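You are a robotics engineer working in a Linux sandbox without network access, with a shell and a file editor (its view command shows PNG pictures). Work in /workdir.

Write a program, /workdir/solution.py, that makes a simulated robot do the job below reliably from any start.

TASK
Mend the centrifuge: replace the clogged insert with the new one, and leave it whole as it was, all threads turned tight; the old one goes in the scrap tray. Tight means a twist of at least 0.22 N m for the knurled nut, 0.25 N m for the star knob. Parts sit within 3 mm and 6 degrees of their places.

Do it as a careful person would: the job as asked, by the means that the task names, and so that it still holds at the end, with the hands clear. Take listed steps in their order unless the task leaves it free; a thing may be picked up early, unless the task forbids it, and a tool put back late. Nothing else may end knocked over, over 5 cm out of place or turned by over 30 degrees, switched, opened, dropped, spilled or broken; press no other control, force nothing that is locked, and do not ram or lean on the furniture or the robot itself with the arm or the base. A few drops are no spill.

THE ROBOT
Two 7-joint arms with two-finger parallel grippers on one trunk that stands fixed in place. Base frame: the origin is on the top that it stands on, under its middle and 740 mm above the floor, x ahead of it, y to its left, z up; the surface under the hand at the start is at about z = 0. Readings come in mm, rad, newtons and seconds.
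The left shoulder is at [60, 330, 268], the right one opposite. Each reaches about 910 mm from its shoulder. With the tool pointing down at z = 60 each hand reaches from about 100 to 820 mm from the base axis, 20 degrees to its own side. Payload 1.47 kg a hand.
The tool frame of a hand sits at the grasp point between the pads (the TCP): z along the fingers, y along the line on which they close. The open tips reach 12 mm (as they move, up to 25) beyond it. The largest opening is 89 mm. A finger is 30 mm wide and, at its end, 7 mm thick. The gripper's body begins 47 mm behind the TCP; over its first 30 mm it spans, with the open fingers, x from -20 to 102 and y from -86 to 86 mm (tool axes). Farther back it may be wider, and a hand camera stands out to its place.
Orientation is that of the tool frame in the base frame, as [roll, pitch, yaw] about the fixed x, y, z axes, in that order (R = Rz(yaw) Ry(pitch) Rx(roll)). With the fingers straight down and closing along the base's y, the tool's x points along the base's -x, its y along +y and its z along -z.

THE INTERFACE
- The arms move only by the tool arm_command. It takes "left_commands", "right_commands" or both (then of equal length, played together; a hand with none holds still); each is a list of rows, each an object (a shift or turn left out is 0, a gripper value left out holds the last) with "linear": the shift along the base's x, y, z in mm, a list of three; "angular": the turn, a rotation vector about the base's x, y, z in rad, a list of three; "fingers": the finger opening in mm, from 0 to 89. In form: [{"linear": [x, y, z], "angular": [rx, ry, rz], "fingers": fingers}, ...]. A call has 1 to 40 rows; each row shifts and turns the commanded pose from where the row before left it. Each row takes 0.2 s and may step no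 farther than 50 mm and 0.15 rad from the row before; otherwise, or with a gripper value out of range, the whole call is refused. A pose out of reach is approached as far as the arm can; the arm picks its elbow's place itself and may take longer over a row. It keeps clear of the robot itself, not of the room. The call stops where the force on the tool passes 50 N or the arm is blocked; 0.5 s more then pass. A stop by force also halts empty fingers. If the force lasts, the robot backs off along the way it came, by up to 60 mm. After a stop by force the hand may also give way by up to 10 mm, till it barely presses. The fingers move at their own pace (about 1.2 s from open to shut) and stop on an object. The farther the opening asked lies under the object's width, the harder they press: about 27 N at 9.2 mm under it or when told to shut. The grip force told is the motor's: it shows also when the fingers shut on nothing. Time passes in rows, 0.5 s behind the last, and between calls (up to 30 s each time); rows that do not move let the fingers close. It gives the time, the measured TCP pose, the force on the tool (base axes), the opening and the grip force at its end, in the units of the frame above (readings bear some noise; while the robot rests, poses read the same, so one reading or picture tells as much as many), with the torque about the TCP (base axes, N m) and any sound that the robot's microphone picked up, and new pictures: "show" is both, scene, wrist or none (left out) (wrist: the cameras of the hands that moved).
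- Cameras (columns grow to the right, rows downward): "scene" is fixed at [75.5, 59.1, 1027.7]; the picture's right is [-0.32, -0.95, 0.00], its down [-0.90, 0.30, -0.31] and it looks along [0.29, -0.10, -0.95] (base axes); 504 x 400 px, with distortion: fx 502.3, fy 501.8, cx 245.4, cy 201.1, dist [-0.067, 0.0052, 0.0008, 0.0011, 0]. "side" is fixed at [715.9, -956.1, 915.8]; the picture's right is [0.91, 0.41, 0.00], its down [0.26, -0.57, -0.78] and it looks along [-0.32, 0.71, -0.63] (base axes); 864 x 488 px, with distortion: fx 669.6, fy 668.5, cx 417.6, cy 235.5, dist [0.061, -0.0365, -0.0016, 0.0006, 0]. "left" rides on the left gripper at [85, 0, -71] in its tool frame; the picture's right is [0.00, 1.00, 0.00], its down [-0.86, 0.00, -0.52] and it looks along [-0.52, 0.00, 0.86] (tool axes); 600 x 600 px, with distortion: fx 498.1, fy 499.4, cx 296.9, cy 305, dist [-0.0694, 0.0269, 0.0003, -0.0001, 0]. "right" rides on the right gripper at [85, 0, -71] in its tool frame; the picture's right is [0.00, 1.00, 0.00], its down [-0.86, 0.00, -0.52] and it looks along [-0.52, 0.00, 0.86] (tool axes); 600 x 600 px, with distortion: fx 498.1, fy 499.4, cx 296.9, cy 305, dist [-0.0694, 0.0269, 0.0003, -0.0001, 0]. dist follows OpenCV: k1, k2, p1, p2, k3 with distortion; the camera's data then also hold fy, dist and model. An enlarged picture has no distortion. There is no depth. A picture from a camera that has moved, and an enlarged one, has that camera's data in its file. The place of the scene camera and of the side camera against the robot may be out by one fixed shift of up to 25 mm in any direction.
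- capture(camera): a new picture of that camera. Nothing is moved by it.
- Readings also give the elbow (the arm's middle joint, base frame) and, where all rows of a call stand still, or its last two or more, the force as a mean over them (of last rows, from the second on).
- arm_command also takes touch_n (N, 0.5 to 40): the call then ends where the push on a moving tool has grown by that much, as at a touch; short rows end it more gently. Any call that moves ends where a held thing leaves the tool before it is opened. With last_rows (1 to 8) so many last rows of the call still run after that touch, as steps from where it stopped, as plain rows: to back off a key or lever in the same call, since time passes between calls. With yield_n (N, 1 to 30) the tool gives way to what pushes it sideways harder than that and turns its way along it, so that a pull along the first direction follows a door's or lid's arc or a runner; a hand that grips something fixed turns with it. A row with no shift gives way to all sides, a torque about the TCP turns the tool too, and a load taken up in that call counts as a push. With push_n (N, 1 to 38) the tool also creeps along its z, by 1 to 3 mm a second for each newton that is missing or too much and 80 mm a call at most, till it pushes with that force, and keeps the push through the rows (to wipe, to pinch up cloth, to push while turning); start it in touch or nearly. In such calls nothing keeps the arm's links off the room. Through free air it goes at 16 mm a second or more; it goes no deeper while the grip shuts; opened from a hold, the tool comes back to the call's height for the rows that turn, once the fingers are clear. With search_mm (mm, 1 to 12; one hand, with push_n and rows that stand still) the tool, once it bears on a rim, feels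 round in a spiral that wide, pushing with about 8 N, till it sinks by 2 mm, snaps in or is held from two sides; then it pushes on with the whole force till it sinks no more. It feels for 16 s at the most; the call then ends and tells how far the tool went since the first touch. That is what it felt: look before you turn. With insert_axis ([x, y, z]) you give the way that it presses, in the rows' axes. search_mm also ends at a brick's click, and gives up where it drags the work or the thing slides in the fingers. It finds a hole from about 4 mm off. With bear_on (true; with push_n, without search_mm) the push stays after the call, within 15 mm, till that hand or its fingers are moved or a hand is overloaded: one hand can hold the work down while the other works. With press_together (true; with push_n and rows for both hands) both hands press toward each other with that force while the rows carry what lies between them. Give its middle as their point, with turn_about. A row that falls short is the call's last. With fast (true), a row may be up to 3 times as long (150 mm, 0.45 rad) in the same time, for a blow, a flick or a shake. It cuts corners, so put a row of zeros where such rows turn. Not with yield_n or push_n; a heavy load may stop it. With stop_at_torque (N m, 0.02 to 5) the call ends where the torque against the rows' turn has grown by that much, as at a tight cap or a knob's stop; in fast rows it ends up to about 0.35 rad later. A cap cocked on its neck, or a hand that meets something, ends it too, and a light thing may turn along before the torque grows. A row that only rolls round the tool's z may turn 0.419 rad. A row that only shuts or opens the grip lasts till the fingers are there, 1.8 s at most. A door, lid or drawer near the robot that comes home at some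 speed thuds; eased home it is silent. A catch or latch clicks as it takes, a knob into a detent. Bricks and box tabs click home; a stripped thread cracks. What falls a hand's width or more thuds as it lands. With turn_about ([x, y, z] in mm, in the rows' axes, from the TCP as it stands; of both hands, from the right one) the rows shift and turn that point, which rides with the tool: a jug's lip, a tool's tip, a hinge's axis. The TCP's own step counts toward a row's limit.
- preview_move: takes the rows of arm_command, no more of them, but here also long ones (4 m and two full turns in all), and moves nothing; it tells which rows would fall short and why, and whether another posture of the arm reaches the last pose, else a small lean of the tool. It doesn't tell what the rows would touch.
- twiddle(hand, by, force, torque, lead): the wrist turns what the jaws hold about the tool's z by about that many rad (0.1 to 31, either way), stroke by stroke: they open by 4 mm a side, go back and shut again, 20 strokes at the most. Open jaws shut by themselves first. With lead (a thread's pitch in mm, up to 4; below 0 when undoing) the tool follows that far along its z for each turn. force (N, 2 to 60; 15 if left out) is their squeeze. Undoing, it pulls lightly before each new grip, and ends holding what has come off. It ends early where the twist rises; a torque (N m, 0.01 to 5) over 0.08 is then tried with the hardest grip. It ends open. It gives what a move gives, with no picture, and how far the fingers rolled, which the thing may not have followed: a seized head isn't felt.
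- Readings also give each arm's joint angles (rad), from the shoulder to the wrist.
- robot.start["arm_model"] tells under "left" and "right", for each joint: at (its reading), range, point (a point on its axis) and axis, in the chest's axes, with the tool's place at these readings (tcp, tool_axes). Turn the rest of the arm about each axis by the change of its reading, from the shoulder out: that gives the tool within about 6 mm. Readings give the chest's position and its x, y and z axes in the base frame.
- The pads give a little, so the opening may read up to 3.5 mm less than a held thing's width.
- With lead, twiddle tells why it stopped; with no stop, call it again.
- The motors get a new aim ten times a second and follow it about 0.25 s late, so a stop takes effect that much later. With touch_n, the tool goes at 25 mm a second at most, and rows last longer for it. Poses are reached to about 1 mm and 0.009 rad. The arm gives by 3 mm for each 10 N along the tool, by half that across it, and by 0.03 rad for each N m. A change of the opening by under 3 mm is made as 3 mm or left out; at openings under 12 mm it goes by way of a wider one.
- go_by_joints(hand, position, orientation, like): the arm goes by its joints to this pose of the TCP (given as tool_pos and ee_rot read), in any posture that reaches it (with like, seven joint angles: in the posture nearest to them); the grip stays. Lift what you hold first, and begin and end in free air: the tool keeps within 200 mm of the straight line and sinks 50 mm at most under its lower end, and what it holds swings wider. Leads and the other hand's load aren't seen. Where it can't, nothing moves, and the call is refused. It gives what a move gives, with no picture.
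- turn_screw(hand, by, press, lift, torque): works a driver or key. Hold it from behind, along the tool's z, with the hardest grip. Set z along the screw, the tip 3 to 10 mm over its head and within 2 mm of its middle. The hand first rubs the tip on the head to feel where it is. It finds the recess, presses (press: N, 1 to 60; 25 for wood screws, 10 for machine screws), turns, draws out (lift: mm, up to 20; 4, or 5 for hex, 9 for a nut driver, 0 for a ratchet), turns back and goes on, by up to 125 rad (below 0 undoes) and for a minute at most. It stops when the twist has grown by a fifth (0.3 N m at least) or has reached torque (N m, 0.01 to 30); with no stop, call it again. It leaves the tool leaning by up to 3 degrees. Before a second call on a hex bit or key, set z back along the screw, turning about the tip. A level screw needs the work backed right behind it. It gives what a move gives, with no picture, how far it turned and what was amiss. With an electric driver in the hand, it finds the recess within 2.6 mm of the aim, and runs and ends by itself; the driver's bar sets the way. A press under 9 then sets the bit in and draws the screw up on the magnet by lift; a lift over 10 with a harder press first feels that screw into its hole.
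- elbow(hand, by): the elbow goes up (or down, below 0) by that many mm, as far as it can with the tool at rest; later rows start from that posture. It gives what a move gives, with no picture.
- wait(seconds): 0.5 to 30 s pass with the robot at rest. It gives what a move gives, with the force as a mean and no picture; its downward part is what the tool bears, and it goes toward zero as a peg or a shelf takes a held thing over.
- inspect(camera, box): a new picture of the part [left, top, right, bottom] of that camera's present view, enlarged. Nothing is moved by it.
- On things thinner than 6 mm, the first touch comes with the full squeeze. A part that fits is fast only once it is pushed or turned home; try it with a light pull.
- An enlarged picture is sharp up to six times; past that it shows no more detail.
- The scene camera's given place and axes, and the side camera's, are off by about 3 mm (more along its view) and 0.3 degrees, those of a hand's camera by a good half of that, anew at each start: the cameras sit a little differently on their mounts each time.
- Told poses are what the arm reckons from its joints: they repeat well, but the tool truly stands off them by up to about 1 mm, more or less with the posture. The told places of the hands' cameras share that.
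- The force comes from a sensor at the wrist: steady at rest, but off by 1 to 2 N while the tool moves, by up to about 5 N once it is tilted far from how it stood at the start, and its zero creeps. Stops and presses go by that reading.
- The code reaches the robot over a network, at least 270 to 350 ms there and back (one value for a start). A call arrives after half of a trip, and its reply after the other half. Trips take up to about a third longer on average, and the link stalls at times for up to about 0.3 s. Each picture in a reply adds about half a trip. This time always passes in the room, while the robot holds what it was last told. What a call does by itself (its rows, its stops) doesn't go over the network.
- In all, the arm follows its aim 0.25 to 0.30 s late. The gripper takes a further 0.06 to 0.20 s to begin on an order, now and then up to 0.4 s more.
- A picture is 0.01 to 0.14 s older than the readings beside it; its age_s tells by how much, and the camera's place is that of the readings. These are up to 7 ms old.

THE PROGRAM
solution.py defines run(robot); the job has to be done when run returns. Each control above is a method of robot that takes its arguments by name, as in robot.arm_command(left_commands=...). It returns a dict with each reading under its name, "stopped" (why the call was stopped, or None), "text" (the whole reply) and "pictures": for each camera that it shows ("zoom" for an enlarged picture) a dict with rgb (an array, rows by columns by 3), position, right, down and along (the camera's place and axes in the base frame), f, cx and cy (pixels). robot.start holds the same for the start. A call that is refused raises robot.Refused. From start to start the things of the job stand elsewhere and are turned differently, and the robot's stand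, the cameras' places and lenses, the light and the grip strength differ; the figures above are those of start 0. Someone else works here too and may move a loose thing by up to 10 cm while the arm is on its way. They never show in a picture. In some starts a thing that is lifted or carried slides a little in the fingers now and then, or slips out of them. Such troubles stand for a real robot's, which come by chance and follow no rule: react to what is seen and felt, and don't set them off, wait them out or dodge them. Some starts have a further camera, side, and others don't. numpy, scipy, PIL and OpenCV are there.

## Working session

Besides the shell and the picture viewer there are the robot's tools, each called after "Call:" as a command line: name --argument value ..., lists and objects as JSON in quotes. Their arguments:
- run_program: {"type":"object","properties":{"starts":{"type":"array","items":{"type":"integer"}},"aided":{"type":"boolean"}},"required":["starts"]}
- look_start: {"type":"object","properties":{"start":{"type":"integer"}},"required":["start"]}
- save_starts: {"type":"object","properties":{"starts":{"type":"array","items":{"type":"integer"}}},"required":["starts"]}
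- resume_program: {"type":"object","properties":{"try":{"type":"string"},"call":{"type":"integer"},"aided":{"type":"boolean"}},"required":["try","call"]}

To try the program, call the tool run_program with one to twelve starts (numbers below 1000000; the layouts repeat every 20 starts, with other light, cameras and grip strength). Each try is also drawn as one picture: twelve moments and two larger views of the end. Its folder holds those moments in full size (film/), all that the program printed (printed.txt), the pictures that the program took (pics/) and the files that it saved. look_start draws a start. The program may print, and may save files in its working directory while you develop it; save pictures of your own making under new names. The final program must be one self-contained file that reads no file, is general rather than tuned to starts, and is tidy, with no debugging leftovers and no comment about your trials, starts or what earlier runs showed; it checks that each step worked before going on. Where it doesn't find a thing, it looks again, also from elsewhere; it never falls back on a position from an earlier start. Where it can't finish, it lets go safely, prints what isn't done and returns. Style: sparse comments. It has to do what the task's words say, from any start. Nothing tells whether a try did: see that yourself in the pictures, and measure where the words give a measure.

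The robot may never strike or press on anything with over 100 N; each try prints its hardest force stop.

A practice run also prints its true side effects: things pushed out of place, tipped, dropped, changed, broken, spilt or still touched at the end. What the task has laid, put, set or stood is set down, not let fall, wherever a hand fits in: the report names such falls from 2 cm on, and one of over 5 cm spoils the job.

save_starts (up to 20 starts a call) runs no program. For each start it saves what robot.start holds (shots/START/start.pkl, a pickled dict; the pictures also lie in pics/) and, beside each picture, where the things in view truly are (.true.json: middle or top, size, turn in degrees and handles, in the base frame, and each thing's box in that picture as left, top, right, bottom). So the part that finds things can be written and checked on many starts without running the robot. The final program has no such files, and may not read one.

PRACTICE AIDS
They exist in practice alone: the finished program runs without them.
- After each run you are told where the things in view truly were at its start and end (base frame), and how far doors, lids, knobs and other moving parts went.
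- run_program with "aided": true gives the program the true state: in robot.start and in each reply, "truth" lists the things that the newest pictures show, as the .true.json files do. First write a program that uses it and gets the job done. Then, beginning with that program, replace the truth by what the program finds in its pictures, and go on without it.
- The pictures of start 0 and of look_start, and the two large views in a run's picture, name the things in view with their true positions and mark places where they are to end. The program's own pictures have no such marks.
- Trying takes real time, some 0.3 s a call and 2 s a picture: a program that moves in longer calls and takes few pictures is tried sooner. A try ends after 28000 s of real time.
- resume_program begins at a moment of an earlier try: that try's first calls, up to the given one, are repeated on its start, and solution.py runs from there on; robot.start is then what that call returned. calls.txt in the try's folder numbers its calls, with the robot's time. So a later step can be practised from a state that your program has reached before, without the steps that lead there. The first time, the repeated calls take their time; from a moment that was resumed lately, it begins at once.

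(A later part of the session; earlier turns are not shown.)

```bash
cd /workdir; wc -l src/*.py; cat src/a_vision.py
```

```text
   404 src/a_vision.py
   218 src/b_arm.py
   221 src/c_table.py
  1289 src/clean.py
   446 src/d_job.py
    82 src/z_debug.py
     5 src/z_exp.py
  2665 total
"""Strips the oil centrifuge, swaps its clogged insert for the new one and builds it up again."""
import copy
from dataclasses import dataclass, replace

import cv2
import numpy as np
from scipy.ndimage import maximum_filter1d
from scipy.spatial.transform import Rotation

UP = np.array([0.0, 0.0, 1.0])
SPINDLE_TIP, SPINDLE_STEP, COVER_SEAT, KNOB_SEAT, PITCH = 185.0, 135.0, 28.0, 169.0, 1.5


def unit(v):
    return v / np.maximum(np.linalg.norm(v, axis=-1, keepdims=True), 1e-9)


def at(xy, z):
    return np.array([xy[0], xy[1], z], float)


def gap(a, b):
    return float(np.hypot(a[0] - b[0], a[1] - b[1]))


def spin(degrees):
    return Rotation.from_euler("z", degrees, degrees=True).as_matrix()


def finger_reach(opening):
    """How far the fingertips stand beyond the TCP."""
    return np.sqrt(55.0 ** 2 - (35.465 - (89 - opening) / 2) ** 2) - 30.04


# ---------------------------------------------------------------- shapes

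class Lathe:
    """A turned part, given by its section: (radius, height) corners, anticlockwise."""

    def __init__(self, corners, chamfer=0.5):
        corners = np.array(corners, float)
        section, self.creases = [], []
        for last, here, following in zip(np.roll(corners, 1, axis=0), corners, np.roll(corners, -1, axis=0)):
            a, b = unit(here - last), unit(following - here)
            if a[0] * b[1] - a[1] * b[0] > 0 and a @ b < 0.5 and here[0] > 1:
                self.creases.append(len(section))
                section += [here - chamfer * a, here + chamfer * b]
            else:
                section.append(here)
        self.section = np.array(section)
        self.sides = np.roll(self.section, -1, axis=0) - self.section
        self.normals = unit(self.sides[:, ::-1] * [1, -1])
        self.radius, self.height = corners.max(axis=0)
        grid = np.zeros((int(self.height * 4) + 12, int(self.radius * 4) + 12), np.uint8)
        cv2.fillPoly(grid, [np.int32(np.round(self.section * 4)) + [0, 4]], 1)
        self.grid = cv2.erode(grid, np.ones((4, 4), np.uint8))

    def hides(self, points, eye):
        steps = np.arange(1.0, 2 * self.radius + self.height, 1.0)[:, None]
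        way = points[:, None] + steps * unit(eye - points)[:, None]
        row = np.clip(way[..., 2] * 4 + 5, 0, self.grid.shape[0] - 1).astype(int)
        col = np.clip(np.hypot(way[..., 0], way[..., 1]) * 4 + 1, 0, self.grid.shape[1] - 1).astype(int)
        return self.grid[row, col].any(axis=1)

    def edges(self, eye, step):
        """Point, tangent and weight, a row for each, along the outline and the creases seen from eye."""
        far, bearing = max(np.hypot(eye[0], eye[1]), 1e-6), np.arctan2(eye[1], eye[0])
        rows = []

        def ring(r, z, normals, keep, weight):
            a = np.linspace(0, 2 * np.pi, int(2 * np.pi * r / step) + 6, endpoint=False)
            a = a[keep(*[n[0] * (far * np.cos(a) - r) + n[1] * (eye[2] - z) > 0 for n in normals])] + bearing
            one = np.ones(len(a))
            rows.append(np.c_[r * np.cos(a), r * np.sin(a), z * one, -np.sin(a), np.cos(a), 0 * one, weight * one])

        for i, (r, z) in enumerate(self.section):
            before, after, side = self.normals[i - 1], self.normals[i], self.sides[i]
            if before[0] * after[1] - before[1] * after[0] > 0 and r > 1:
                ring(r, z, (before, after), np.not_equal, 1.0)
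            if i in self.creases:
                ring(*(self.section[i] + side / 2), (before, self.normals[(i + 1) % len(self.normals)]),
                     np.logical_and, 0.4)
            level = (after[0] * r + after[1] * (z - eye[2])) / (after[0] * far) if after[0] > 0.05 else 2
            for a in (bearing + np.arccos(level), bearing - np.arccos(level)) if abs(level) < 1 else ():
                plane = np.array([[np.cos(a), np.sin(a), 0], UP])
                start, run = [r, z] @ plane, side @ plane
                count = int(np.linalg.norm(np.cross(run, unit(eye - start))) / step + 0.5)
                share = (np.arange(count)[:, None] + 0.5) / max(count, 1)
                rows.append(np.c_[start + share * run, np.tile(unit(run), (count, 1)), np.ones(count)])
        rows = np.vstack(rows)
        return rows[~self.hides(rows[:, :3], eye)]

    def skin(self, eye, step):
        """Points on the faces that are turned to eye."""
        points = []
        for corner, side, normal in zip(self.section, self.sides, self.normals):
            count = int(np.linalg.norm(side) / step + 0.7)
            for r, z in corner + (np.arange(count)[:, None] + 0.5) / max(count, 1) * side:
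                a = np.linspace(0, 2 * np.pi, int(2 * np.pi * r / step) + 1, endpoint=False)
                ring = np.c_[r * np.cos(a), r * np.sin(a), np.full(len(a), z)]
                facing = np.c_[normal[0] * np.cos(a), normal[0] * np.sin(a), np.full(len(a), normal[1])]
                points.append(ring[(facing * unit(eye - ring)).sum(axis=1) > 0.3])
        points = np.vstack(points)
        return points[~self.hides(points, eye)]


class Star(Lathe):
    """The knob: six chamfered lobes on a hub."""

    def __init__(self):
        super().__init__([(5, 0), (14.5, 0), (14.5, 9), (22, 9), (22, 22), (0, 22), (0, 16), (5, 16)])
        self.radius = 24.5
        self.profile = [(-1.0, 9.1), (0, 10.1), (0, 20.3), (-1.7, 21.9)]

    def edges(self, eye, step):
        a = np.linspace(0, 2 * np.pi, 6 * int(28 / step + 1), endpoint=False)
        rim = (22.1 + 2.4 * np.cos(6 * a))[:, None] * np.c_[np.cos(a), np.sin(a), 0 * a]
        along = unit(np.roll(rim, -1, axis=0) - np.roll(rim, 1, axis=0))
        out = np.cross(along, UP)
        rings = [rim + inset * out + z * UP for inset, z in self.profile]
        faces = [-UP, out - UP, out, out + UP, UP]

        def facing(k, ring):
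            return (faces[k] * (eye - ring)).sum(axis=1) > 0

        rows = super().edges(eye, step)
        rows = [rows[np.hypot(rows[:, 0], rows[:, 1]) < 15]]
        for k, ring in enumerate(rings):
            rows.append(np.c_[ring, along, np.ones(len(a))][facing(k, ring) != facing(k + 1, ring)])
        for k in (0, 2):
            ring = (rings[k] + rings[k + 1]) / 2
            rows.append(np.c_[ring, along, np.full(len(a), 0.15)][facing(k, ring) & facing(k + 2, ring)])
        return np.vstack(rows)


class Tray:
    half, height, floor = 75.0, 30.0, 4.0
    radius = half * 2 ** 0.5

    def edges(self, eye, step):
        s = np.arange(-self.half + step, self.half - step / 2, 2 * step)
        one, rows = np.ones(len(s)), []
        for turn in map(spin, (0, 90, 180, 270)):
            outside = eye @ turn[:, 0] > self.half
            for x, z in ((self.half, 0 if outside else self.height), (self.half - 2, self.height)):
                rows.append(np.c_[np.c_[x * one, s, z * one] @ turn.T, one[:, None] * turn[:, 1], one])
        return np.vstack(rows)


KNOB = Star()
COVER = Lathe([(46, 0), (48, 0), (48, 111.5), (47.2, 114.3), (44.8, 118), (40.5, 122), (23, 124), (21, 126),
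               (21, 141), (6.5, 141), (6.5, 120), (38, 117), (46, 105)])
COLLAR = Lathe([(7, 0), (14.5, 0), (14.5, 12.2), (7, 12.2)])
NUT = Lathe([(11.1, 0), (18.7, 0), (18.7, 13), (11.1, 13)])
BOWL = Lathe([(34.5, 0), (36.5, 0), (36.5, 62.3), (35.5, 65.3), (32.5, 69.8), (28, 73), (20, 75), (18, 77),
              (18, 84), (11.3, 84), (11.3, 70), (28, 69), (34, 60)])
CONE = Lathe([(28, 0), (30, 0), (30, 1.6), (15, 11.6), (15, 22), (12.2, 22), (12.2, 11)], 0.3)
INSERT = Lathe([(11.5, 0), (32, 0), (32, 40.2), (30, 40.2), (30, 3), (14.45, 3), (14.45, 54), (11.5, 54)])
SPINDLE = Lathe([(0, 40), (10.7, 40), (10.7, 133), (9.7, 135), (6, 135), (6, 183), (4.8, 185), (0, 185)])
TRAY = Tray()


# ---------------------------------------------------------------- pictures

@dataclass
class Pose:
    foot: np.ndarray
    axes: np.ndarray
    support: float = 0.0

    @property
    def lean(self):
        return float(np.degrees(np.arccos(np.clip(self.axes[2, 2], -1, 1))))

    @property
    def yaw(self):
        return float(np.degrees(np.arctan2(self.axes[1, 0], self.axes[0, 0])))

    def place(self, points):
        return self.foot + points @ self.axes.T

    def own(self, points):
        return (points - self.foot) @ self.axes


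def upright(foot, yaw=0.0):
    return Pose(np.array(foot, float), spin(yaw))


class View:
    """A picture of a hand camera. mount is the camera's shift from its told place, in tool axes."""
    BINS = 12

    def __init__(self, picture, tcp, tool, opening, mount):
        self.rgb = np.asarray(picture["rgb"])
        self.size = np.array(self.rgb.shape[1::-1])
        u, _, v = np.linalg.svd(np.array([picture[k] for k in ("right", "down", "along")], float))
        self.axes = u @ v
        self.told = np.array(picture["position"], float)
        self.focal = np.array([picture["f"], picture.get("fy", picture["f"])], float)
        self.centre = np.array([picture["cx"], picture["cy"]], float)
        self.dist = np.array(picture.get("dist", np.zeros(5)), float)
        self.tcp, self.tool, self.opening, self.mount = tcp, tool, opening, mount
        self.smooth = cv2.GaussianBlur(np.sqrt(self.rgb.astype(np.float32) / 255), (0, 0), 0.8)
        self.covered = self.finger_mask()
        logs = np.log(cv2.GaussianBlur(self.rgb.astype(np.float32), (0, 0), 1.5) + 8)
        self.warmth, self.green = logs[..., 0] - logs[..., 2], logs[..., 1] - (logs[..., 0] + logs[..., 2]) / 2
        self.oriented = []

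    @property
    def eye(self):
        return self.told + self.tool @ self.mount

    def project(self, points):
        local = (points - self.eye) @ self.axes.T
        depth = np.maximum(local[..., 2], 1e-3)
        x, y = np.clip(local[..., 0] / depth, -1.5, 1.5), np.clip(local[..., 1] / depth, -1.5, 1.5)
        k1, k2, p1, p2, _ = self.dist
        r2 = x * x + y * y
        scale = 1 + r2 * (k1 + k2 * r2)
        bent = np.stack([x * scale + 2 * p1 * x * y + p2 * (r2 + 2 * x * x),
                         y * scale + 2 * p2 * x * y + p1 * (r2 + 2 * y * y)], axis=-1)
        return bent * self.focal + self.centre

    def on_level(self, pixels, z):
        matrix = np.array([[self.focal[0], 0, self.centre[0]], [0, self.focal[1], self.centre[1]], [0, 0, 1]])
        flat = cv2.undistortPoints(np.array(pixels, float).reshape(-1, 1, 2), matrix, self.dist).reshape(-1, 2)
        rays = np.c_[flat, np.ones(len(flat))] @ self.axes
        return self.eye + rays * ((z - self.eye[2]) / np.minimum(rays[:, 2:], -0.05))

    def outline_mask(self, points, grow=0):
        mask = np.zeros(self.rgb.shape[:2], np.uint8)
        hull = cv2.convexHull(np.int32(np.round(self.project(points))))
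        cv2.fillConvexPoly(mask, hull, 1)
        if grow:
            cv2.polylines(mask, [hull], True, 1, 2 * grow)
        return mask > 0

    def without(self, shape, pose):
        """The same view with a thing in the foreground blanked out."""
        other = copy.copy(self)
        other.covered = self.covered | self.outline_mask(self.edges_of(shape, pose, 6)[0], 4)
        return other

    def finger_mask(self):
        mask = np.zeros(self.rgb.shape[:2], bool)
        inner, tip = self.opening / 2, finger_reach(self.opening)
        for width, end in ((7, tip), (13, tip - 12), (40, tip - 42)):
            for side in (1, -1):
                corners = np.array([(x, side * y, z) for x in (-15, 15) for y in (inner, inner + width)
                                    for z in (end, -45)])
                mask |= self.outline_mask(self.tcp + corners @ self.tool.T, 2)
        return mask

    def lookup(self, points, border=3):
        """Pixel rows and columns of points, and which of them are in sight."""
        pixels = self.project(points)
        inside = ((pixels > border) & (pixels < self.size - 1 - border)).all(axis=-1)
        col, row = np.moveaxis(np.clip(pixels + 0.5, 0, self.size - 1).astype(np.int32), -1, 0)
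        return row, col, inside & ~self.covered[row, col]

    def edge_maps(self):
        """Edge strength, 0 to 1, for each direction of the edge's normal."""
        if not self.oriented:
            gx, gy = [cv2.Sobel(self.smooth, cv2.CV_32F, *d, scale=1 / 8) for d in ((1, 0), (0, 1))]
            xx, xy, yy = [cv2.GaussianBlur((a * b).mean(axis=2), (0, 0), 1.0) for a, b in ((gx, gx), (gx, gy), (gy, gy))]
            maps = []
            for a in np.arange(self.BINS) * np.pi / self.BINS:
                c, s = np.cos(a), np.sin(a)
                across = np.sqrt(np.maximum(xx * c * c + 2 * xy * c * s + yy * s * s, 0))
                along = np.sqrt(np.maximum(xx * s * s - 2 * xy * c * s + yy * c * c, 0))
                strength = np.maximum(across - 1.5 * along, 0) ** 2
                maps.append(np.float32(strength / (strength + 0.006 ** 2)))
            self.oriented.append(np.array(maps))
        return self.oriented[0]

    def bins(self, normals):
        return np.int32(np.round(np.arctan2(normals[:, 1], normals[:, 0]) * self.BINS / np.pi)) % self.BINS

    def edges_of(self, shape, pose, spacing):
        """A shape's edge points, about spacing pixels apart, their normals in the picture and weights."""
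        eye = pose.own(self.eye)
        step = spacing * np.linalg.norm(eye - shape.height / 2 * UP) / self.focal[0]
        rows = shape.edges(eye, max(step, 0.7))
        points = pose.place(rows[:, :3])
        run = unit(self.project(points + 0.1 * rows[:, 3:6] @ pose.axes.T) - self.project(points))
        return points, run[:, ::-1] * [1, -1], rows[:, 6]

    def nearest_edges(self, pixels, normals, span):
        """Distance along each normal to the best edge within span pixels, and that edge's strength."""
        offsets = np.arange(-span - 1, span + 1.01, 0.5)
        line = pixels[:, None] + offsets[:, None] * normals[:, None]
        tangents = (normals[:, ::-1] * [1, -1])[:, None]
        profile = sum(cv2.remap(self.smooth, np.float32(line + t * tangents), None, cv2.INTER_CUBIC,
                                borderMode=cv2.BORDER_REPLICATE) for t in (-2, -1, 0, 1, 2)) / 5
        slope = np.sqrt(((profile[:, 2:] - profile[:, :-2]) ** 2).mean(axis=2))
        left, middle, right = slope[:, :-2], slope[:, 1:-1], slope[:, 2:]
        offsets = offsets[2:-2]
        peaks = np.sqrt(middle) * ((middle >= left) & (middle >= right)) * np.exp(-(offsets / span) ** 2)
        best = np.arange(len(pixels)), peaks.argmax(axis=1)
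        bend = np.minimum(left[best] - 2 * middle[best] + right[best], -1e-9)
        strength = (middle[best] * (peaks[best] > 0)) ** 2
        fine = np.clip(0.25 * (left[best] - right[best]) / bend, -0.25, 0.25)
        return offsets[best[1]] + fine, strength / (strength + 0.006 ** 2)


def support(view, shape, pose):
    """How well a shape's edges show in the picture, 0 to 1, and the share of them that is in sight."""
    points, normals, _ = view.edges_of(shape, pose, 4)
    row, col, seen = view.lookup(points, 5)
    if seen.sum() < 8:
        return 0.0, 0.0
    slack = min(0.4 * view.focal[0] / np.linalg.norm(points.mean(axis=0) - view.eye), 3)
    row, col, normals = row[seen], col[seen], normals[seen]
    shown = [view.edge_maps()[view.bins(normals), row + dy, col + dx]
             for dx, dy in (np.int32(np.round(k * slack * normals)).T for k in (-1, 0, 1))]
    return float(np.max(shown, axis=0).mean()), float(seen.mean())


def sweep(view, shape, pose, reach, count=1, plane=np.eye(3)[:2]):
    """The best places for a shape that is shifted in a plane by up to reach; the best comes first."""
    maps = view.edge_maps()
    pixel = np.linalg.norm(pose.place(shape.height / 2 * UP) - view.eye) / view.focal[0]
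    step, tile = 2.0 * pixel, min(reach, 50 * pixel) + 1e-3
    s = np.arange(-tile, tile, step)
    shifts = np.array([(x, y) for x in s for y in s]) @ plane
    rings = np.ceil(reach / tile / 2 - 0.5)
    tiles = 2 * tile * np.arange(-rings, rings + 1)
    found = []
    for corner in np.array([(x, y) for x in tiles for y in tiles]) @ plane:
        base = replace(pose, foot=pose.foot + corner)
        astray = np.abs(view.project(base.place(shape.height / 2 * UP)) - view.centre).max()
        if np.linalg.norm(corner) > reach + tile or astray > 0.6 * view.size[0]:
            continue
        points, normals, _ = view.edges_of(shape, base, max(4.0, shape.radius / pixel / 6))
        row, col, seen = view.lookup(points + shifts[:, None])
        score = np.where(seen, maps[view.bins(normals), row, col], 0.15).mean(axis=1)
        score[np.linalg.norm(shifts + corner, axis=1) > reach + step] = 0
        for _ in range(min(count, 3)):
            i = score.argmax()
            found.append(Pose(base.foot + shifts[i], pose.axes, float(score[i])))
            score[np.linalg.norm(shifts - shifts[i], axis=1) < 5 * step] = 0
    return sorted(found, key=lambda f: -f.support)[:count]


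def residuals(view, shape, pose, span):
    """Edge misses in pixels, their weights, and their change with a shift and a turn of the shape."""
    points, normals, weights = view.edges_of(shape, pose, 4)
    seen = view.lookup(points)[2]
    points, normals, weights = points[seen], normals[seen], weights[seen]
    if not len(points):
        return np.zeros(0), np.zeros(0), np.zeros((0, 6))
    pixels = view.project(points)
    miss, strength = view.nearest_edges(pixels, normals, span)
    shift = np.stack([((view.project(points + 0.1 * e) - pixels) * normals).sum(axis=1) / 0.1 for e in np.eye(3)], 1)
    turn = np.cross(points - pose.place(shape.height / 2 * UP), shift)
    return miss, weights * strength / (1 + (miss / (0.4 * span)) ** 2), np.c_[shift, turn]


def solve(miss, weight, change, damping):
    return np.linalg.solve(change.T @ (change * weight[:, None]) + np.diag(damping), change.T @ (weight * miss))


def refine(views, shape, pose, free="xy", spans=(8, 6, 4, 4, 3, 3, 3)):
    """Fits a shape to the edges in the views. free: shifts x, y, z and turns a, b, c about those axes."""
    columns = ["xyzabc".index(k) for k in free]
    for span in spans:
        miss, weight, change = map(np.concatenate, zip(*[residuals(v, shape, pose, span) for v in views]))
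        move = np.zeros(6)
        move[columns] = solve(miss, weight, change[:, columns], np.array([1, 1, 1, 400, 400, 400])[columns])
        middle = pose.place(shape.height / 2 * UP) + move[:3]
        axes = Rotation.from_rotvec(move[3:]).as_matrix() @ pose.axes
        pose = Pose(middle - axes[:, 2] * shape.height / 2, axes)
    marks = np.array([support(v, shape, pose) for v in views])
    share = marks[:, 1].sum()
    return replace(pose, support=float(marks.prod(axis=1).sum() / max(share, 0.6)))


def calibrate(views, knob):
    """Finds the camera's mount, the centrifuge's axis and the knob's angle from views all round it."""
    mount, foot, yaw = views[0].mount, knob.foot.copy(), knob.yaw
    for span in (12, 8, 6, 4, 4, 3, 3, 3):
        fits = []
        for view in views:
            knob = upright(foot, yaw)
            for shown, shape, pose in ((view, KNOB, knob), (view.without(KNOB, knob), COVER, upright(at(foot, COVER_SEAT)))):
                miss, weight, change = residuals(shown, shape, pose, span)
                fits.append((miss, weight, np.c_[-change[:, :3] @ view.tool, change[:, :2], change[:, 5]]))
        move = solve(*map(np.concatenate, zip(*fits)), [2, 2, 2, 1, 1, 400])
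        mount += move[:3]
        foot[:2] += move[3:5]
        yaw += np.degrees(move[5])
    return refine(views, KNOB, upright(foot, yaw), "c", (3,))


def match(views, shape, pose, reach, free="xy", plane=np.eye(3)[:2], count=3):
    """The best fit of a shape within reach of a pose; the first view leads."""
    turns = {KNOB: np.arange(-30, 30, 10), TRAY: np.arange(-45, 45, 5)}.get(shape, [0])
    guesses = [guess for turn in turns
               for guess in sweep(views[0], shape, replace(pose, axes=pose.axes @ spin(turn)), reach, count, plane)]
    guesses = sorted(guesses, key=lambda guess: -guess.support)[:count]
    free += "c" if len(turns) > 1 else ""
    return max([refine(views, shape, guess, free) for guess in guesses] or [replace(pose, support=0.0)],
               key=lambda fit: fit.support)
```

```bash
cd /workdir; cat src/b_arm.py; cat src/c_table.py
```

```text
# ---------------------------------------------------------------- arms

class Mishap(Exception):
    """A step went wrong; it may be tried again after a new look."""


class Failure(Exception):
    """The job cannot be carried on."""


def orient(azimuth, tilt=0.0):
    """Tool axes. The camera trails the azimuth; a tilt leans the fingers toward it, camera underneath."""
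    return Rotation.from_euler("yz", [-tilt, azimuth], degrees=True).as_matrix() @ np.diag([-1.0, 1.0, -1.0])


def heading(degrees):
    angle = np.radians(degrees)
    return np.stack([np.cos(angle), np.sin(angle), 0 * angle], axis=-1)


def nearest(angle, to, period=360.0):
    return to + (angle - to + period / 2) % period - period / 2


def gripper_points(opening):
    """Points that fill out the gripper, its camera and the wrist, in tool axes."""
    tip, half = finger_reach(opening), opening / 2
    boxes = [(-15, 15, half + 13, tip - 42, tip), (-20, 20, half + 42, -80, tip - 42), (-36, 36, 45, -150, -80),
             (-58, -30, 25, -120, -83), (33, 85, 20, -120, -90), (69, 108, 24, -98, -82), (85, 98, 24, -80, -67),
             (-48, 48, 48, -300, -150)]
    points = []
    for x0, x1, y, z0, z1 in boxes:
        steps = [np.linspace(a, b, int((b - a) / 12) + 2) for a, b in ((x0, x1), (-y, y), (z0, z1))]
        grid = np.stack(np.meshgrid(*steps), axis=-1).reshape(-1, 3)
        points.append(grid[((grid == grid.min(axis=0)) | (grid == grid.max(axis=0))).any(axis=1)])
    return np.vstack(points)


class Hand:
    def __init__(self, robot, side):
        self.robot, self.side = robot, side
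        self.sign = 1 if side == "left" else -1
        self.shoulder = np.array([60.0, 330.0 * self.sign, 268.0])
        self.reading = robot.start
        self.mount = np.zeros(3)
        self.load, self.hold, self.width = None, None, 0.0
        self.azimuth = self.neutral(self.position) + self.wrist
        self.resync()

    def read(self, name):
        return np.array(self.reading[f"{self.side}_{name}"], float)

    @property
    def position(self):
        return self.read("tool_pos")

    @property
    def axes(self):
        return Rotation.from_euler("xyz", self.read("ee_rot")).as_matrix()

    @property
    def opening(self):
        return float(self.read("opening"))

    @property
    def pull(self):
        return -self.read("contact_force")[2]

    @property
    def twist(self):
        return self.read("ft_torque")[2]

    @property
    def wrist(self):
        """The last joint's angle, counted like the azimuth."""
        return self.sign * np.degrees(self.read("joint angles")[6])

    @property
    def carried(self):
        """Where the held part is, by the last look at it."""
        return Pose(self.position + self.axes @ self.hold.foot, self.axes @ self.hold.axes)

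    def carry(self, part, pose):
        self.load, self.hold = part, Pose((pose.foot - self.position) @ self.axes, self.axes.T @ pose.axes)

    def bearing(self, point):
        return np.degrees(np.arctan2(point[..., 1] - self.shoulder[1], point[..., 0] - self.shoulder[0]))

    def neutral(self, point):
        """The azimuth that has the wrist in mid-range."""
        return self.bearing(point) + 180 * self.sign

    def reaches(self, tcp, azimuth, tilt):
        along = heading(azimuth) * np.sin(np.radians(tilt)) - UP * np.cos(np.radians(tilt))
        way = tcp - 247 * along - self.shoulder
        lengthwise = (way * along).sum(axis=-1)
        across = np.sqrt((way ** 2).sum(axis=-1) - lengthwise ** 2)
        return (np.hypot(across - 76, lengthwise) < 615) & (np.hypot(way[..., 0], way[..., 1]) > 170)

    def points(self, opening=None):
        """The gripper and its load, in tool axes."""
        points = gripper_points(self.opening if opening is None else opening)
        if self.load:
            shape = self.load.shape
            hull = [r * heading(a) + z * UP for a in range(0, 360, 20) for r in (shape.radius, shape.radius / 2)
                    for z in (0, shape.height)]
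            points = np.vstack([points, self.hold.place(np.array(hull))])
        return points

    def resync(self):
        axes = self.axes
        self.azimuth = nearest(np.degrees(np.arctan2(-axes[0, 1], axes[1, 1])), self.azimuth)
        self.tilt = np.degrees(np.arctan2(-axes[2, 0], -axes[2, 2]))
        self.aim = axes

    def send(self, rows, **options):
        """Plays rows; tells whether all of them ran."""
        for i in range(0, len(rows), 40):
            self.reading = self.robot.arm_command(**{f"{self.side}_commands": rows[i:i + 40]}, **options)
            if self.reading["stopped"]:
                break
        if self.load and self.opening < self.width - 6:
            part, self.load = self.load, None
            self.resync()
            raise Mishap(f"the {part.name} slipped out of the fingers")
        return not self.reading["stopped"]

    def rows(self, poses, step=45.0, turn=8.0):
        rows, last, aim = [], np.r_[self.position, self.azimuth, self.tilt], self.aim
        for pose in poses:
            way = np.r_[pose] - last
            count = int(max(np.linalg.norm(way[:3]) / step, np.hypot(*way[3:]) / turn)) + 1
            for i in range(1, count + 1):
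                axes = orient(*(last + way * i / count)[3:])
                vector = Rotation.from_matrix(axes @ aim.T).as_rotvec()
                rows.append({"linear": (way[:3] / count).tolist(), "angular": vector.tolist()})
                aim = axes
            last = last + way
        return rows

    def can_follow(self, poses):
        rows = self.rows(poses[:1] + poses[:0:-max(len(poses) // 12, 1)][::-1], 400, 60)
        return "every row is in reach" in self.robot.preview_move(**{f"{self.side}_commands": rows})["text"]

    def follow(self, poses, fingers=None, step=45.0):
        """Goes through poses of (position, azimuth, tilt) in free air."""
        rows = self.rows(poses, step)
        if fingers is not None:
            rows[0]["fingers"] = fingers
        done = self.send(rows + [{}])
        goal, self.azimuth, self.tilt = poses[-1]
        self.aim = orient(self.azimuth, self.tilt)
        astray = Rotation.from_matrix(self.axes @ self.aim.T).magnitude()
        if not done or astray > 0.04 or np.linalg.norm(self.position - goal) > 8:
            self.azimuth = self.neutral(self.position) + self.wrist
            self.resync()
            raise Mishap(f"the {self.side} arm did not arrive")

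    def go(self, goal, step=45.0):
        self.follow([(goal, self.azimuth, self.tilt)], step=step)

    def settle(self, goal):
        for _ in range(3):
            if np.linalg.norm(self.position - goal) > 0.25:
                self.go(goal, 10)

    def feel(self, z, force, slow=()):
        """Goes straight to height z unless it touches something; it creeps through the height bands in slow."""
        here, sign = self.position[2], np.sign(z - self.position[2])
        rows = []
        while sign * (z - here) > 0.05:
            ahead = [sign * ((low if sign > 0 else high) - here) for low, high in slow]
            creep = any(low - 0.1 <= here <= high + 0.1 for low, high in slow)
            length = min([1.5 if creep else 20.0, abs(z - here)] + [a for a in ahead if a > 0.1])
            rows.append({"linear": [0, 0, sign * length]})
            here += sign * length
        return self.send(rows, touch_n=force) if rows else True

    def roll(self, degrees, rise=0.0, pace=23.0, then=(), **options):
        """Turns about the upright while rising by so much; tells whether it got to the end."""
        count = int(abs(degrees) / pace) + 1
        row = {"linear": [0, 0, rise / count], "angular": [0, 0, np.radians(degrees / count)]}
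        start = self.wrist
        try:
            done = self.send([row] * count + list(then), **options)
        except self.robot.Refused:
            if pace <= 8:
                raise
            return self.roll(degrees, rise, 8.0, then, **options)
        if not done:
            yaw = np.degrees(np.arctan2(-self.axes[0, 1], self.axes[1, 1]))
            degrees = nearest(yaw, self.azimuth + self.wrist - start) - self.azimuth
        self.azimuth += degrees
        self.aim = spin(degrees) @ self.aim
        return done

    def rest(self):
        self.send([{}] * 3)

    def fingers(self, opening):
        self.send([{"fingers": float(opening)}])

    def close_on(self, part, pose):
        self.fingers(0)
        if not part.width - 3.5 < self.opening < part.width + (8 if part.shape is KNOB else 2.5):
            raise Mishap(f"the fingers missed the {part.name}")
        self.width = part.width
        self.carry(part, pose)

    def release(self, opening):
        self.load = None
        self.fingers(opening)

    def look(self):
        picture = self.robot.capture(camera=self.side)["pictures"][self.side]
        return View(picture, self.position, self.axes, self.opening, self.mount)


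# ---------------------------------------------------------------- the table

@dataclass(frozen=True)
class Grasp:
    """The TCP stands height above the part's foot and back short of its axis."""
    height: float
    opening: float
    tilt: float = 0.0
    back: float = 0.0

    def tcp(self, foot, azimuth):
        return foot + self.height * UP - self.back * heading(azimuth)

    def room(self, foot, azimuth):
        """The underside of the open gripper."""
        return self.tcp(foot, azimuth) + underside(gripper_points(self.opening) @ orient(azimuth, self.tilt).T)


@dataclass(eq=False)
class Part:
    name: str
    shape: Lathe
    seat: float
    width: float
    grasp: Grasp
    top_grasp: Grasp = None
    torque: float = 0.0
    pose: Pose = None
    spot: np.ndarray = None


def make_parts():
    """The stack from the top down, then the new insert."""
    slant, top = Grasp(35.7, 89, 45, 5.7), Grasp(38, 89)
    return [Part("star knob", KNOB, KNOB_SEAT, 42.4, Grasp(27, 72), torque=0.25),
            Part("outer cover", COVER, COVER_SEAT, 42, Grasp(153, 68)),
            Part("thrust collar", COLLAR, 135, 29, Grasp(26.6, 55)),
            Part("knurled nut", NUT, 122, 37, Grasp(27, 60), torque=0.22),
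            Part("rotor cover", BOWL, 38, 36, Grasp(103, 60)),
            Part("separator cone", CONE, 85, 30, Grasp(40.4, 55, 45, 6.8), Grasp(38.5, 55)),
            Part("clogged insert", INSERT, 40, 64, slant, top),
            Part("new insert", INSERT, 40, 64, slant, top)]


class Relief:
    """Heights above the table on a grid, and how far things stay clear of them."""
    CELL, CORNER, SIZE = 5.0, np.array([-250.0, -950.0]), (250, 380)
    XY = CORNER + CELL * np.stack(np.meshgrid(*map(np.arange, SIZE), indexing="ij"), axis=-1)

    def __init__(self, heights=None):
        self.heights = np.zeros(self.SIZE) if heights is None else heights.copy()
        self.levels = self.distances = None

    @classmethod
    def cells(cls, points):
        index = np.clip((points[..., :2] - cls.CORNER) / cls.CELL + 0.5, 0, np.array(cls.SIZE) - 1).astype(np.int32)
        return index[..., 0], index[..., 1]

    @classmethod
    def within(cls, centre, radius):
        return np.hypot(cls.XY[..., 0] - centre[0], cls.XY[..., 1] - centre[1]) <= radius

    def lift(self, where, height):
        self.heights[where] = np.maximum(self.heights[where], height)

    def clearance(self, points):
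        """Level distance from a set of points to whatever stands as high as they do."""
        if self.levels is None:
            self.levels = np.unique(self.heights[self.heights > 0])
            self.distances = np.array([cv2.distanceTransform(np.uint8(self.heights < level), cv2.DIST_L2, 5)
                                       for level in self.levels] + [np.full(self.SIZE, 200, np.float32)]) * self.CELL
        return self.distances[(np.searchsorted(self.levels, points[..., 2] - 2), *self.cells(points))].min(axis=-1)


def underside(points):
    """Keeps the lowest point of each small column."""
    points = points[np.argsort(points[:, 2])]
    return points[np.unique(np.round(points[:, :2] / 12), axis=0, return_index=True)[1]]


def turned(points, azimuths):
    c, s = heading(azimuths)[..., :1], heading(azimuths)[..., 1:2]
    return np.stack([c * points[:, 0] - s * points[:, 1], s * points[:, 0] + c * points[:, 1], 0 * c + points[:, 2]], -1)


class Table:
    """What is known of the things on the table."""
    TALL, POSTS = 290.0, ((0, 0, 75), (60, 330, 85), (60, -330, 85))

    def __init__(self, parts):
        self.parts, self.axis, self.tray = parts, None, None
        self.fixed = np.zeros(Relief.SIZE)
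        self.colour = None

    def bare(self, view):
        """The pixels that show the table's top."""
        warmth, green = view.warmth - self.colour[0], view.green - self.colour[1]
        return (warmth > -0.05 - 0.32 * abs(self.colour[0])) & (warmth < 0.35) & (np.abs(green) < 0.07)

    def chart(self, views):
        """Takes whatever hides the table's top, and is no known thing, for a tall obstacle."""
        self.colour = [np.median(np.concatenate([getattr(view, k)[~view.covered] for view in views]))
                       for k in ("warmth", "green")]
        floor = np.dstack([Relief.XY, np.zeros(Relief.SIZE)])
        seen, bare, known = np.zeros((3, *Relief.SIZE), bool)
        things = [(part.shape, part.pose) for part in self.parts if part.pose] + [(TRAY, self.tray)]
        for view in views:
            row, col, shown = view.lookup(floor)
            seen |= shown
            bare |= shown & self.bare(view)[row, col]
            for shape, pose in things:
                known |= shown & view.outline_mask(view.edges_of(shape, pose, 6)[0], 7)[row, col]
        stand = Relief.within(self.axis, 108)
        strange = cv2.morphologyEx(np.uint8(seen & ~bare & ~known & ~stand), cv2.MORPH_OPEN, np.ones((3, 3), np.uint8))
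        loose = np.any([Relief.within(part.pose.foot, part.shape.radius + 8) for part in self.parts
                        if part.pose and not self.on_spindle(part.pose)] + [~seen], axis=0)
        relief = Relief()
        relief.lift(~seen, 60)
        relief.lift(strange > 0, self.TALL)
        relief.lift(stand & ~bare & ~loose, 12)
        relief.lift(Relief.within(self.axis, 78) & ~bare & ~loose, 26)
        self.fixed = relief.heights

    def on_spindle(self, pose):
        return gap(pose.foot, self.axis) < 12 and pose.foot[2] > 20

    def in_tray(self, pose):
        return np.abs(self.tray.own(pose.place(20 * UP))[:2]).max() < TRAY.half - 20 and pose.foot[2] < 40

    def relief(self, skip=(), stray=0.0, spindle=True, posts=True):
        """stray widens the loose things, which someone may have moved."""
        relief = Relief(self.fixed)
        if not spindle and self.axis is not None:
            relief.heights[Relief.within(self.axis, 108)] = 0
        elif self.axis is not None:
            relief.lift(Relief.within(self.axis, 54), 40)
            relief.lift(Relief.within(self.axis, 13), SPINDLE_TIP)
        for x, y, radius in self.POSTS:
            if posts:
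                relief.lift(Relief.within((x, y), radius), 600)
        if self.tray:
            out = np.abs((Relief.XY - self.tray.foot[:2]) @ self.tray.axes[:2, :2]).max(axis=-1) - TRAY.half
            relief.lift((out < 2 + stray) & (out > -6 - stray), TRAY.height)
        for part in self.parts:
            if part.pose and part not in skip and (spindle or not self.on_spindle(part.pose)):
                pose, shape = part.pose, part.shape
                ends = pose.place(np.linspace(0, shape.height, 4)[:, None] * UP)
                top = ends[:, 2].max() + shape.radius * np.sin(np.radians(pose.lean))
                for end in ends:
                    relief.lift(Relief.within(end, shape.radius + 2 + (0 if self.on_spindle(pose) else stray)), round(top))
        return relief

    def route(self, hand, goal, azimuth, tilt, opening=None):
        """Poses that lead up, round the shoulder and to above goal; None if a post is in the way."""
        start = hand.position
        far = [gap(p, hand.shoulder) for p in (start, goal)]
        bearing = [hand.bearing(p) for p in (start, goal)]
        roll = [hand.azimuth - bearing[0], azimuth - bearing[1]]
        s = np.linspace(0, 1, 200)
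        tilts = np.interp(s, [0, 1], [hand.tilt, tilt])
        if abs(roll[1] - roll[0]) > 70 and max(hand.tilt, tilt) > 10:
            tilts = np.interp(s, [0, 0.3, 0.7, 1], [hand.tilt, 0, 0, tilt])
            roll = np.interp(s, [0.15 * (hand.tilt > 10), 1 - 0.15 * (tilt > 10)], roll)
        else:
            roll = np.interp(s, [0, 1], roll)
        bearing = np.interp(s, [0, 1], bearing)
        path = np.c_[(hand.shoulder + np.interp(s, [0, 1], far)[:, None] * heading(bearing))[:, :2], bearing + roll, tilts]
        effort = np.r_[0, np.cumsum(np.hypot(*np.diff(path[:, :2], axis=0).T).clip(1e-6) / 40
                                    + np.hypot(*np.diff(path[:, 2:], axis=0).T) / 7.5)]
        marks = np.linspace(0, effort[-1], int(effort[-1]) + 2)
        path = np.stack([np.interp(marks, effort, column) for column in path.T], axis=1)
        points = hand.points(opening)
        swept = np.array([at(pose, 0) + points @ orient(*pose[2:]).T for pose in path])
        for x, y, radius in self.POSTS:
            if y * hand.sign <= 0 and np.hypot(swept[1:, :, 0] - x, swept[1:, :, 1] - y).min() < radius - 10:
                return None
        relief = self.relief([hand.load], stray=100, posts=False)
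        relief.heights[Relief.within(hand.shoulder, 130)] = 0
        heights = cv2.dilate(relief.heights, np.ones((5, 5), np.uint8))[Relief.cells(swept)]
        need = maximum_filter1d((heights + 18 - swept[..., 2]).max(axis=1), 5)
        need = np.maximum(need, np.linspace(start[2], goal[2], len(path)))
        levels = np.minimum(np.maximum.accumulate(need), np.maximum.accumulate(need[::-1])[::-1])
        poses = [(at(pose, z), *pose[2:]) for pose, z in zip(path, levels)]
        return poses if levels[0] > start[2] + 0.5 else poses[1:]

    def stances(self, hand, feet, grasp, relief):
        """For each foot: azimuths to work from, and a mark for each that is below zero where it won't do."""
        rolls = np.arange(-150, 151, 15.0)
        awkward = np.abs(np.abs(rolls) - 100) / 8 if grasp.tilt else np.abs(rolls) / 30
        azimuths = hand.neutral(feet)[:, None] + rolls
        tcp = grasp.tcp(feet[:, None], azimuths)
        points = underside(gripper_points(grasp.opening) @ orient(0, grasp.tilt).T)
        clear = np.stack([relief.clearance(tcp[:, k, None] + turned(points, azimuths[:, k]))
                          for k in range(len(rolls))], axis=1)
        usable = (clear >= 8) & hand.reaches(tcp, azimuths, grasp.tilt) & hand.reaches(tcp + 130 * UP, azimuths, grasp.tilt)
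        return azimuths, np.where(usable, 20 + np.minimum(clear, 40) - awkward, -1)

    def azimuths(self, hand, foot, grasp, relief):
        azimuths, marks = self.stances(hand, foot[None], grasp, relief)
        return [azimuths[0, k] for k in np.argsort(-marks[0]) if marks[0, k] > 0]

    def free_spots(self, part, uses, needed, relief):
        """Places to stand a part, best first, where each (hand, grasp) in uses can get at it."""
        feet = np.array([(x, y, 0.0) for x in np.arange(100, 700, 25) for y in np.arange(-750, 600, 25)])
        room = relief.clearance(feet[:, None]) - part.shape.radius
        good = room > 35
        for points in needed:
            low = points[points[:, 2] < part.shape.height + 20]
            if len(low):
                good &= np.linalg.norm(feet[:, None, :2] - low[:, :2], axis=2).min(axis=1) > part.shape.radius + 25
        for hand, _ in uses:
            good &= np.abs(np.hypot(*(feet - hand.shoulder)[:, :2].T) - 440) < 190
        feet, room = feet[good], room[good]
        marks = np.minimum(room, 70) - 0.12 * np.hypot(*(feet - self.axis)[:, :2].T)
        marks += 0.25 * np.minimum(relief.clearance(feet[:, None] + 200 * UP), 160)
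        for hand, grasp in uses:
            best = self.stances(hand, feet, grasp, relief)[1].max(axis=1)
            marks += np.where(best > 0, best, -1e6) - 0.15 * np.maximum(np.hypot(*(feet - hand.shoulder)[:, :2].T) - 500, 0)
        return [feet[k] for k in np.argsort(-marks) if marks[k] > -1e5]
```

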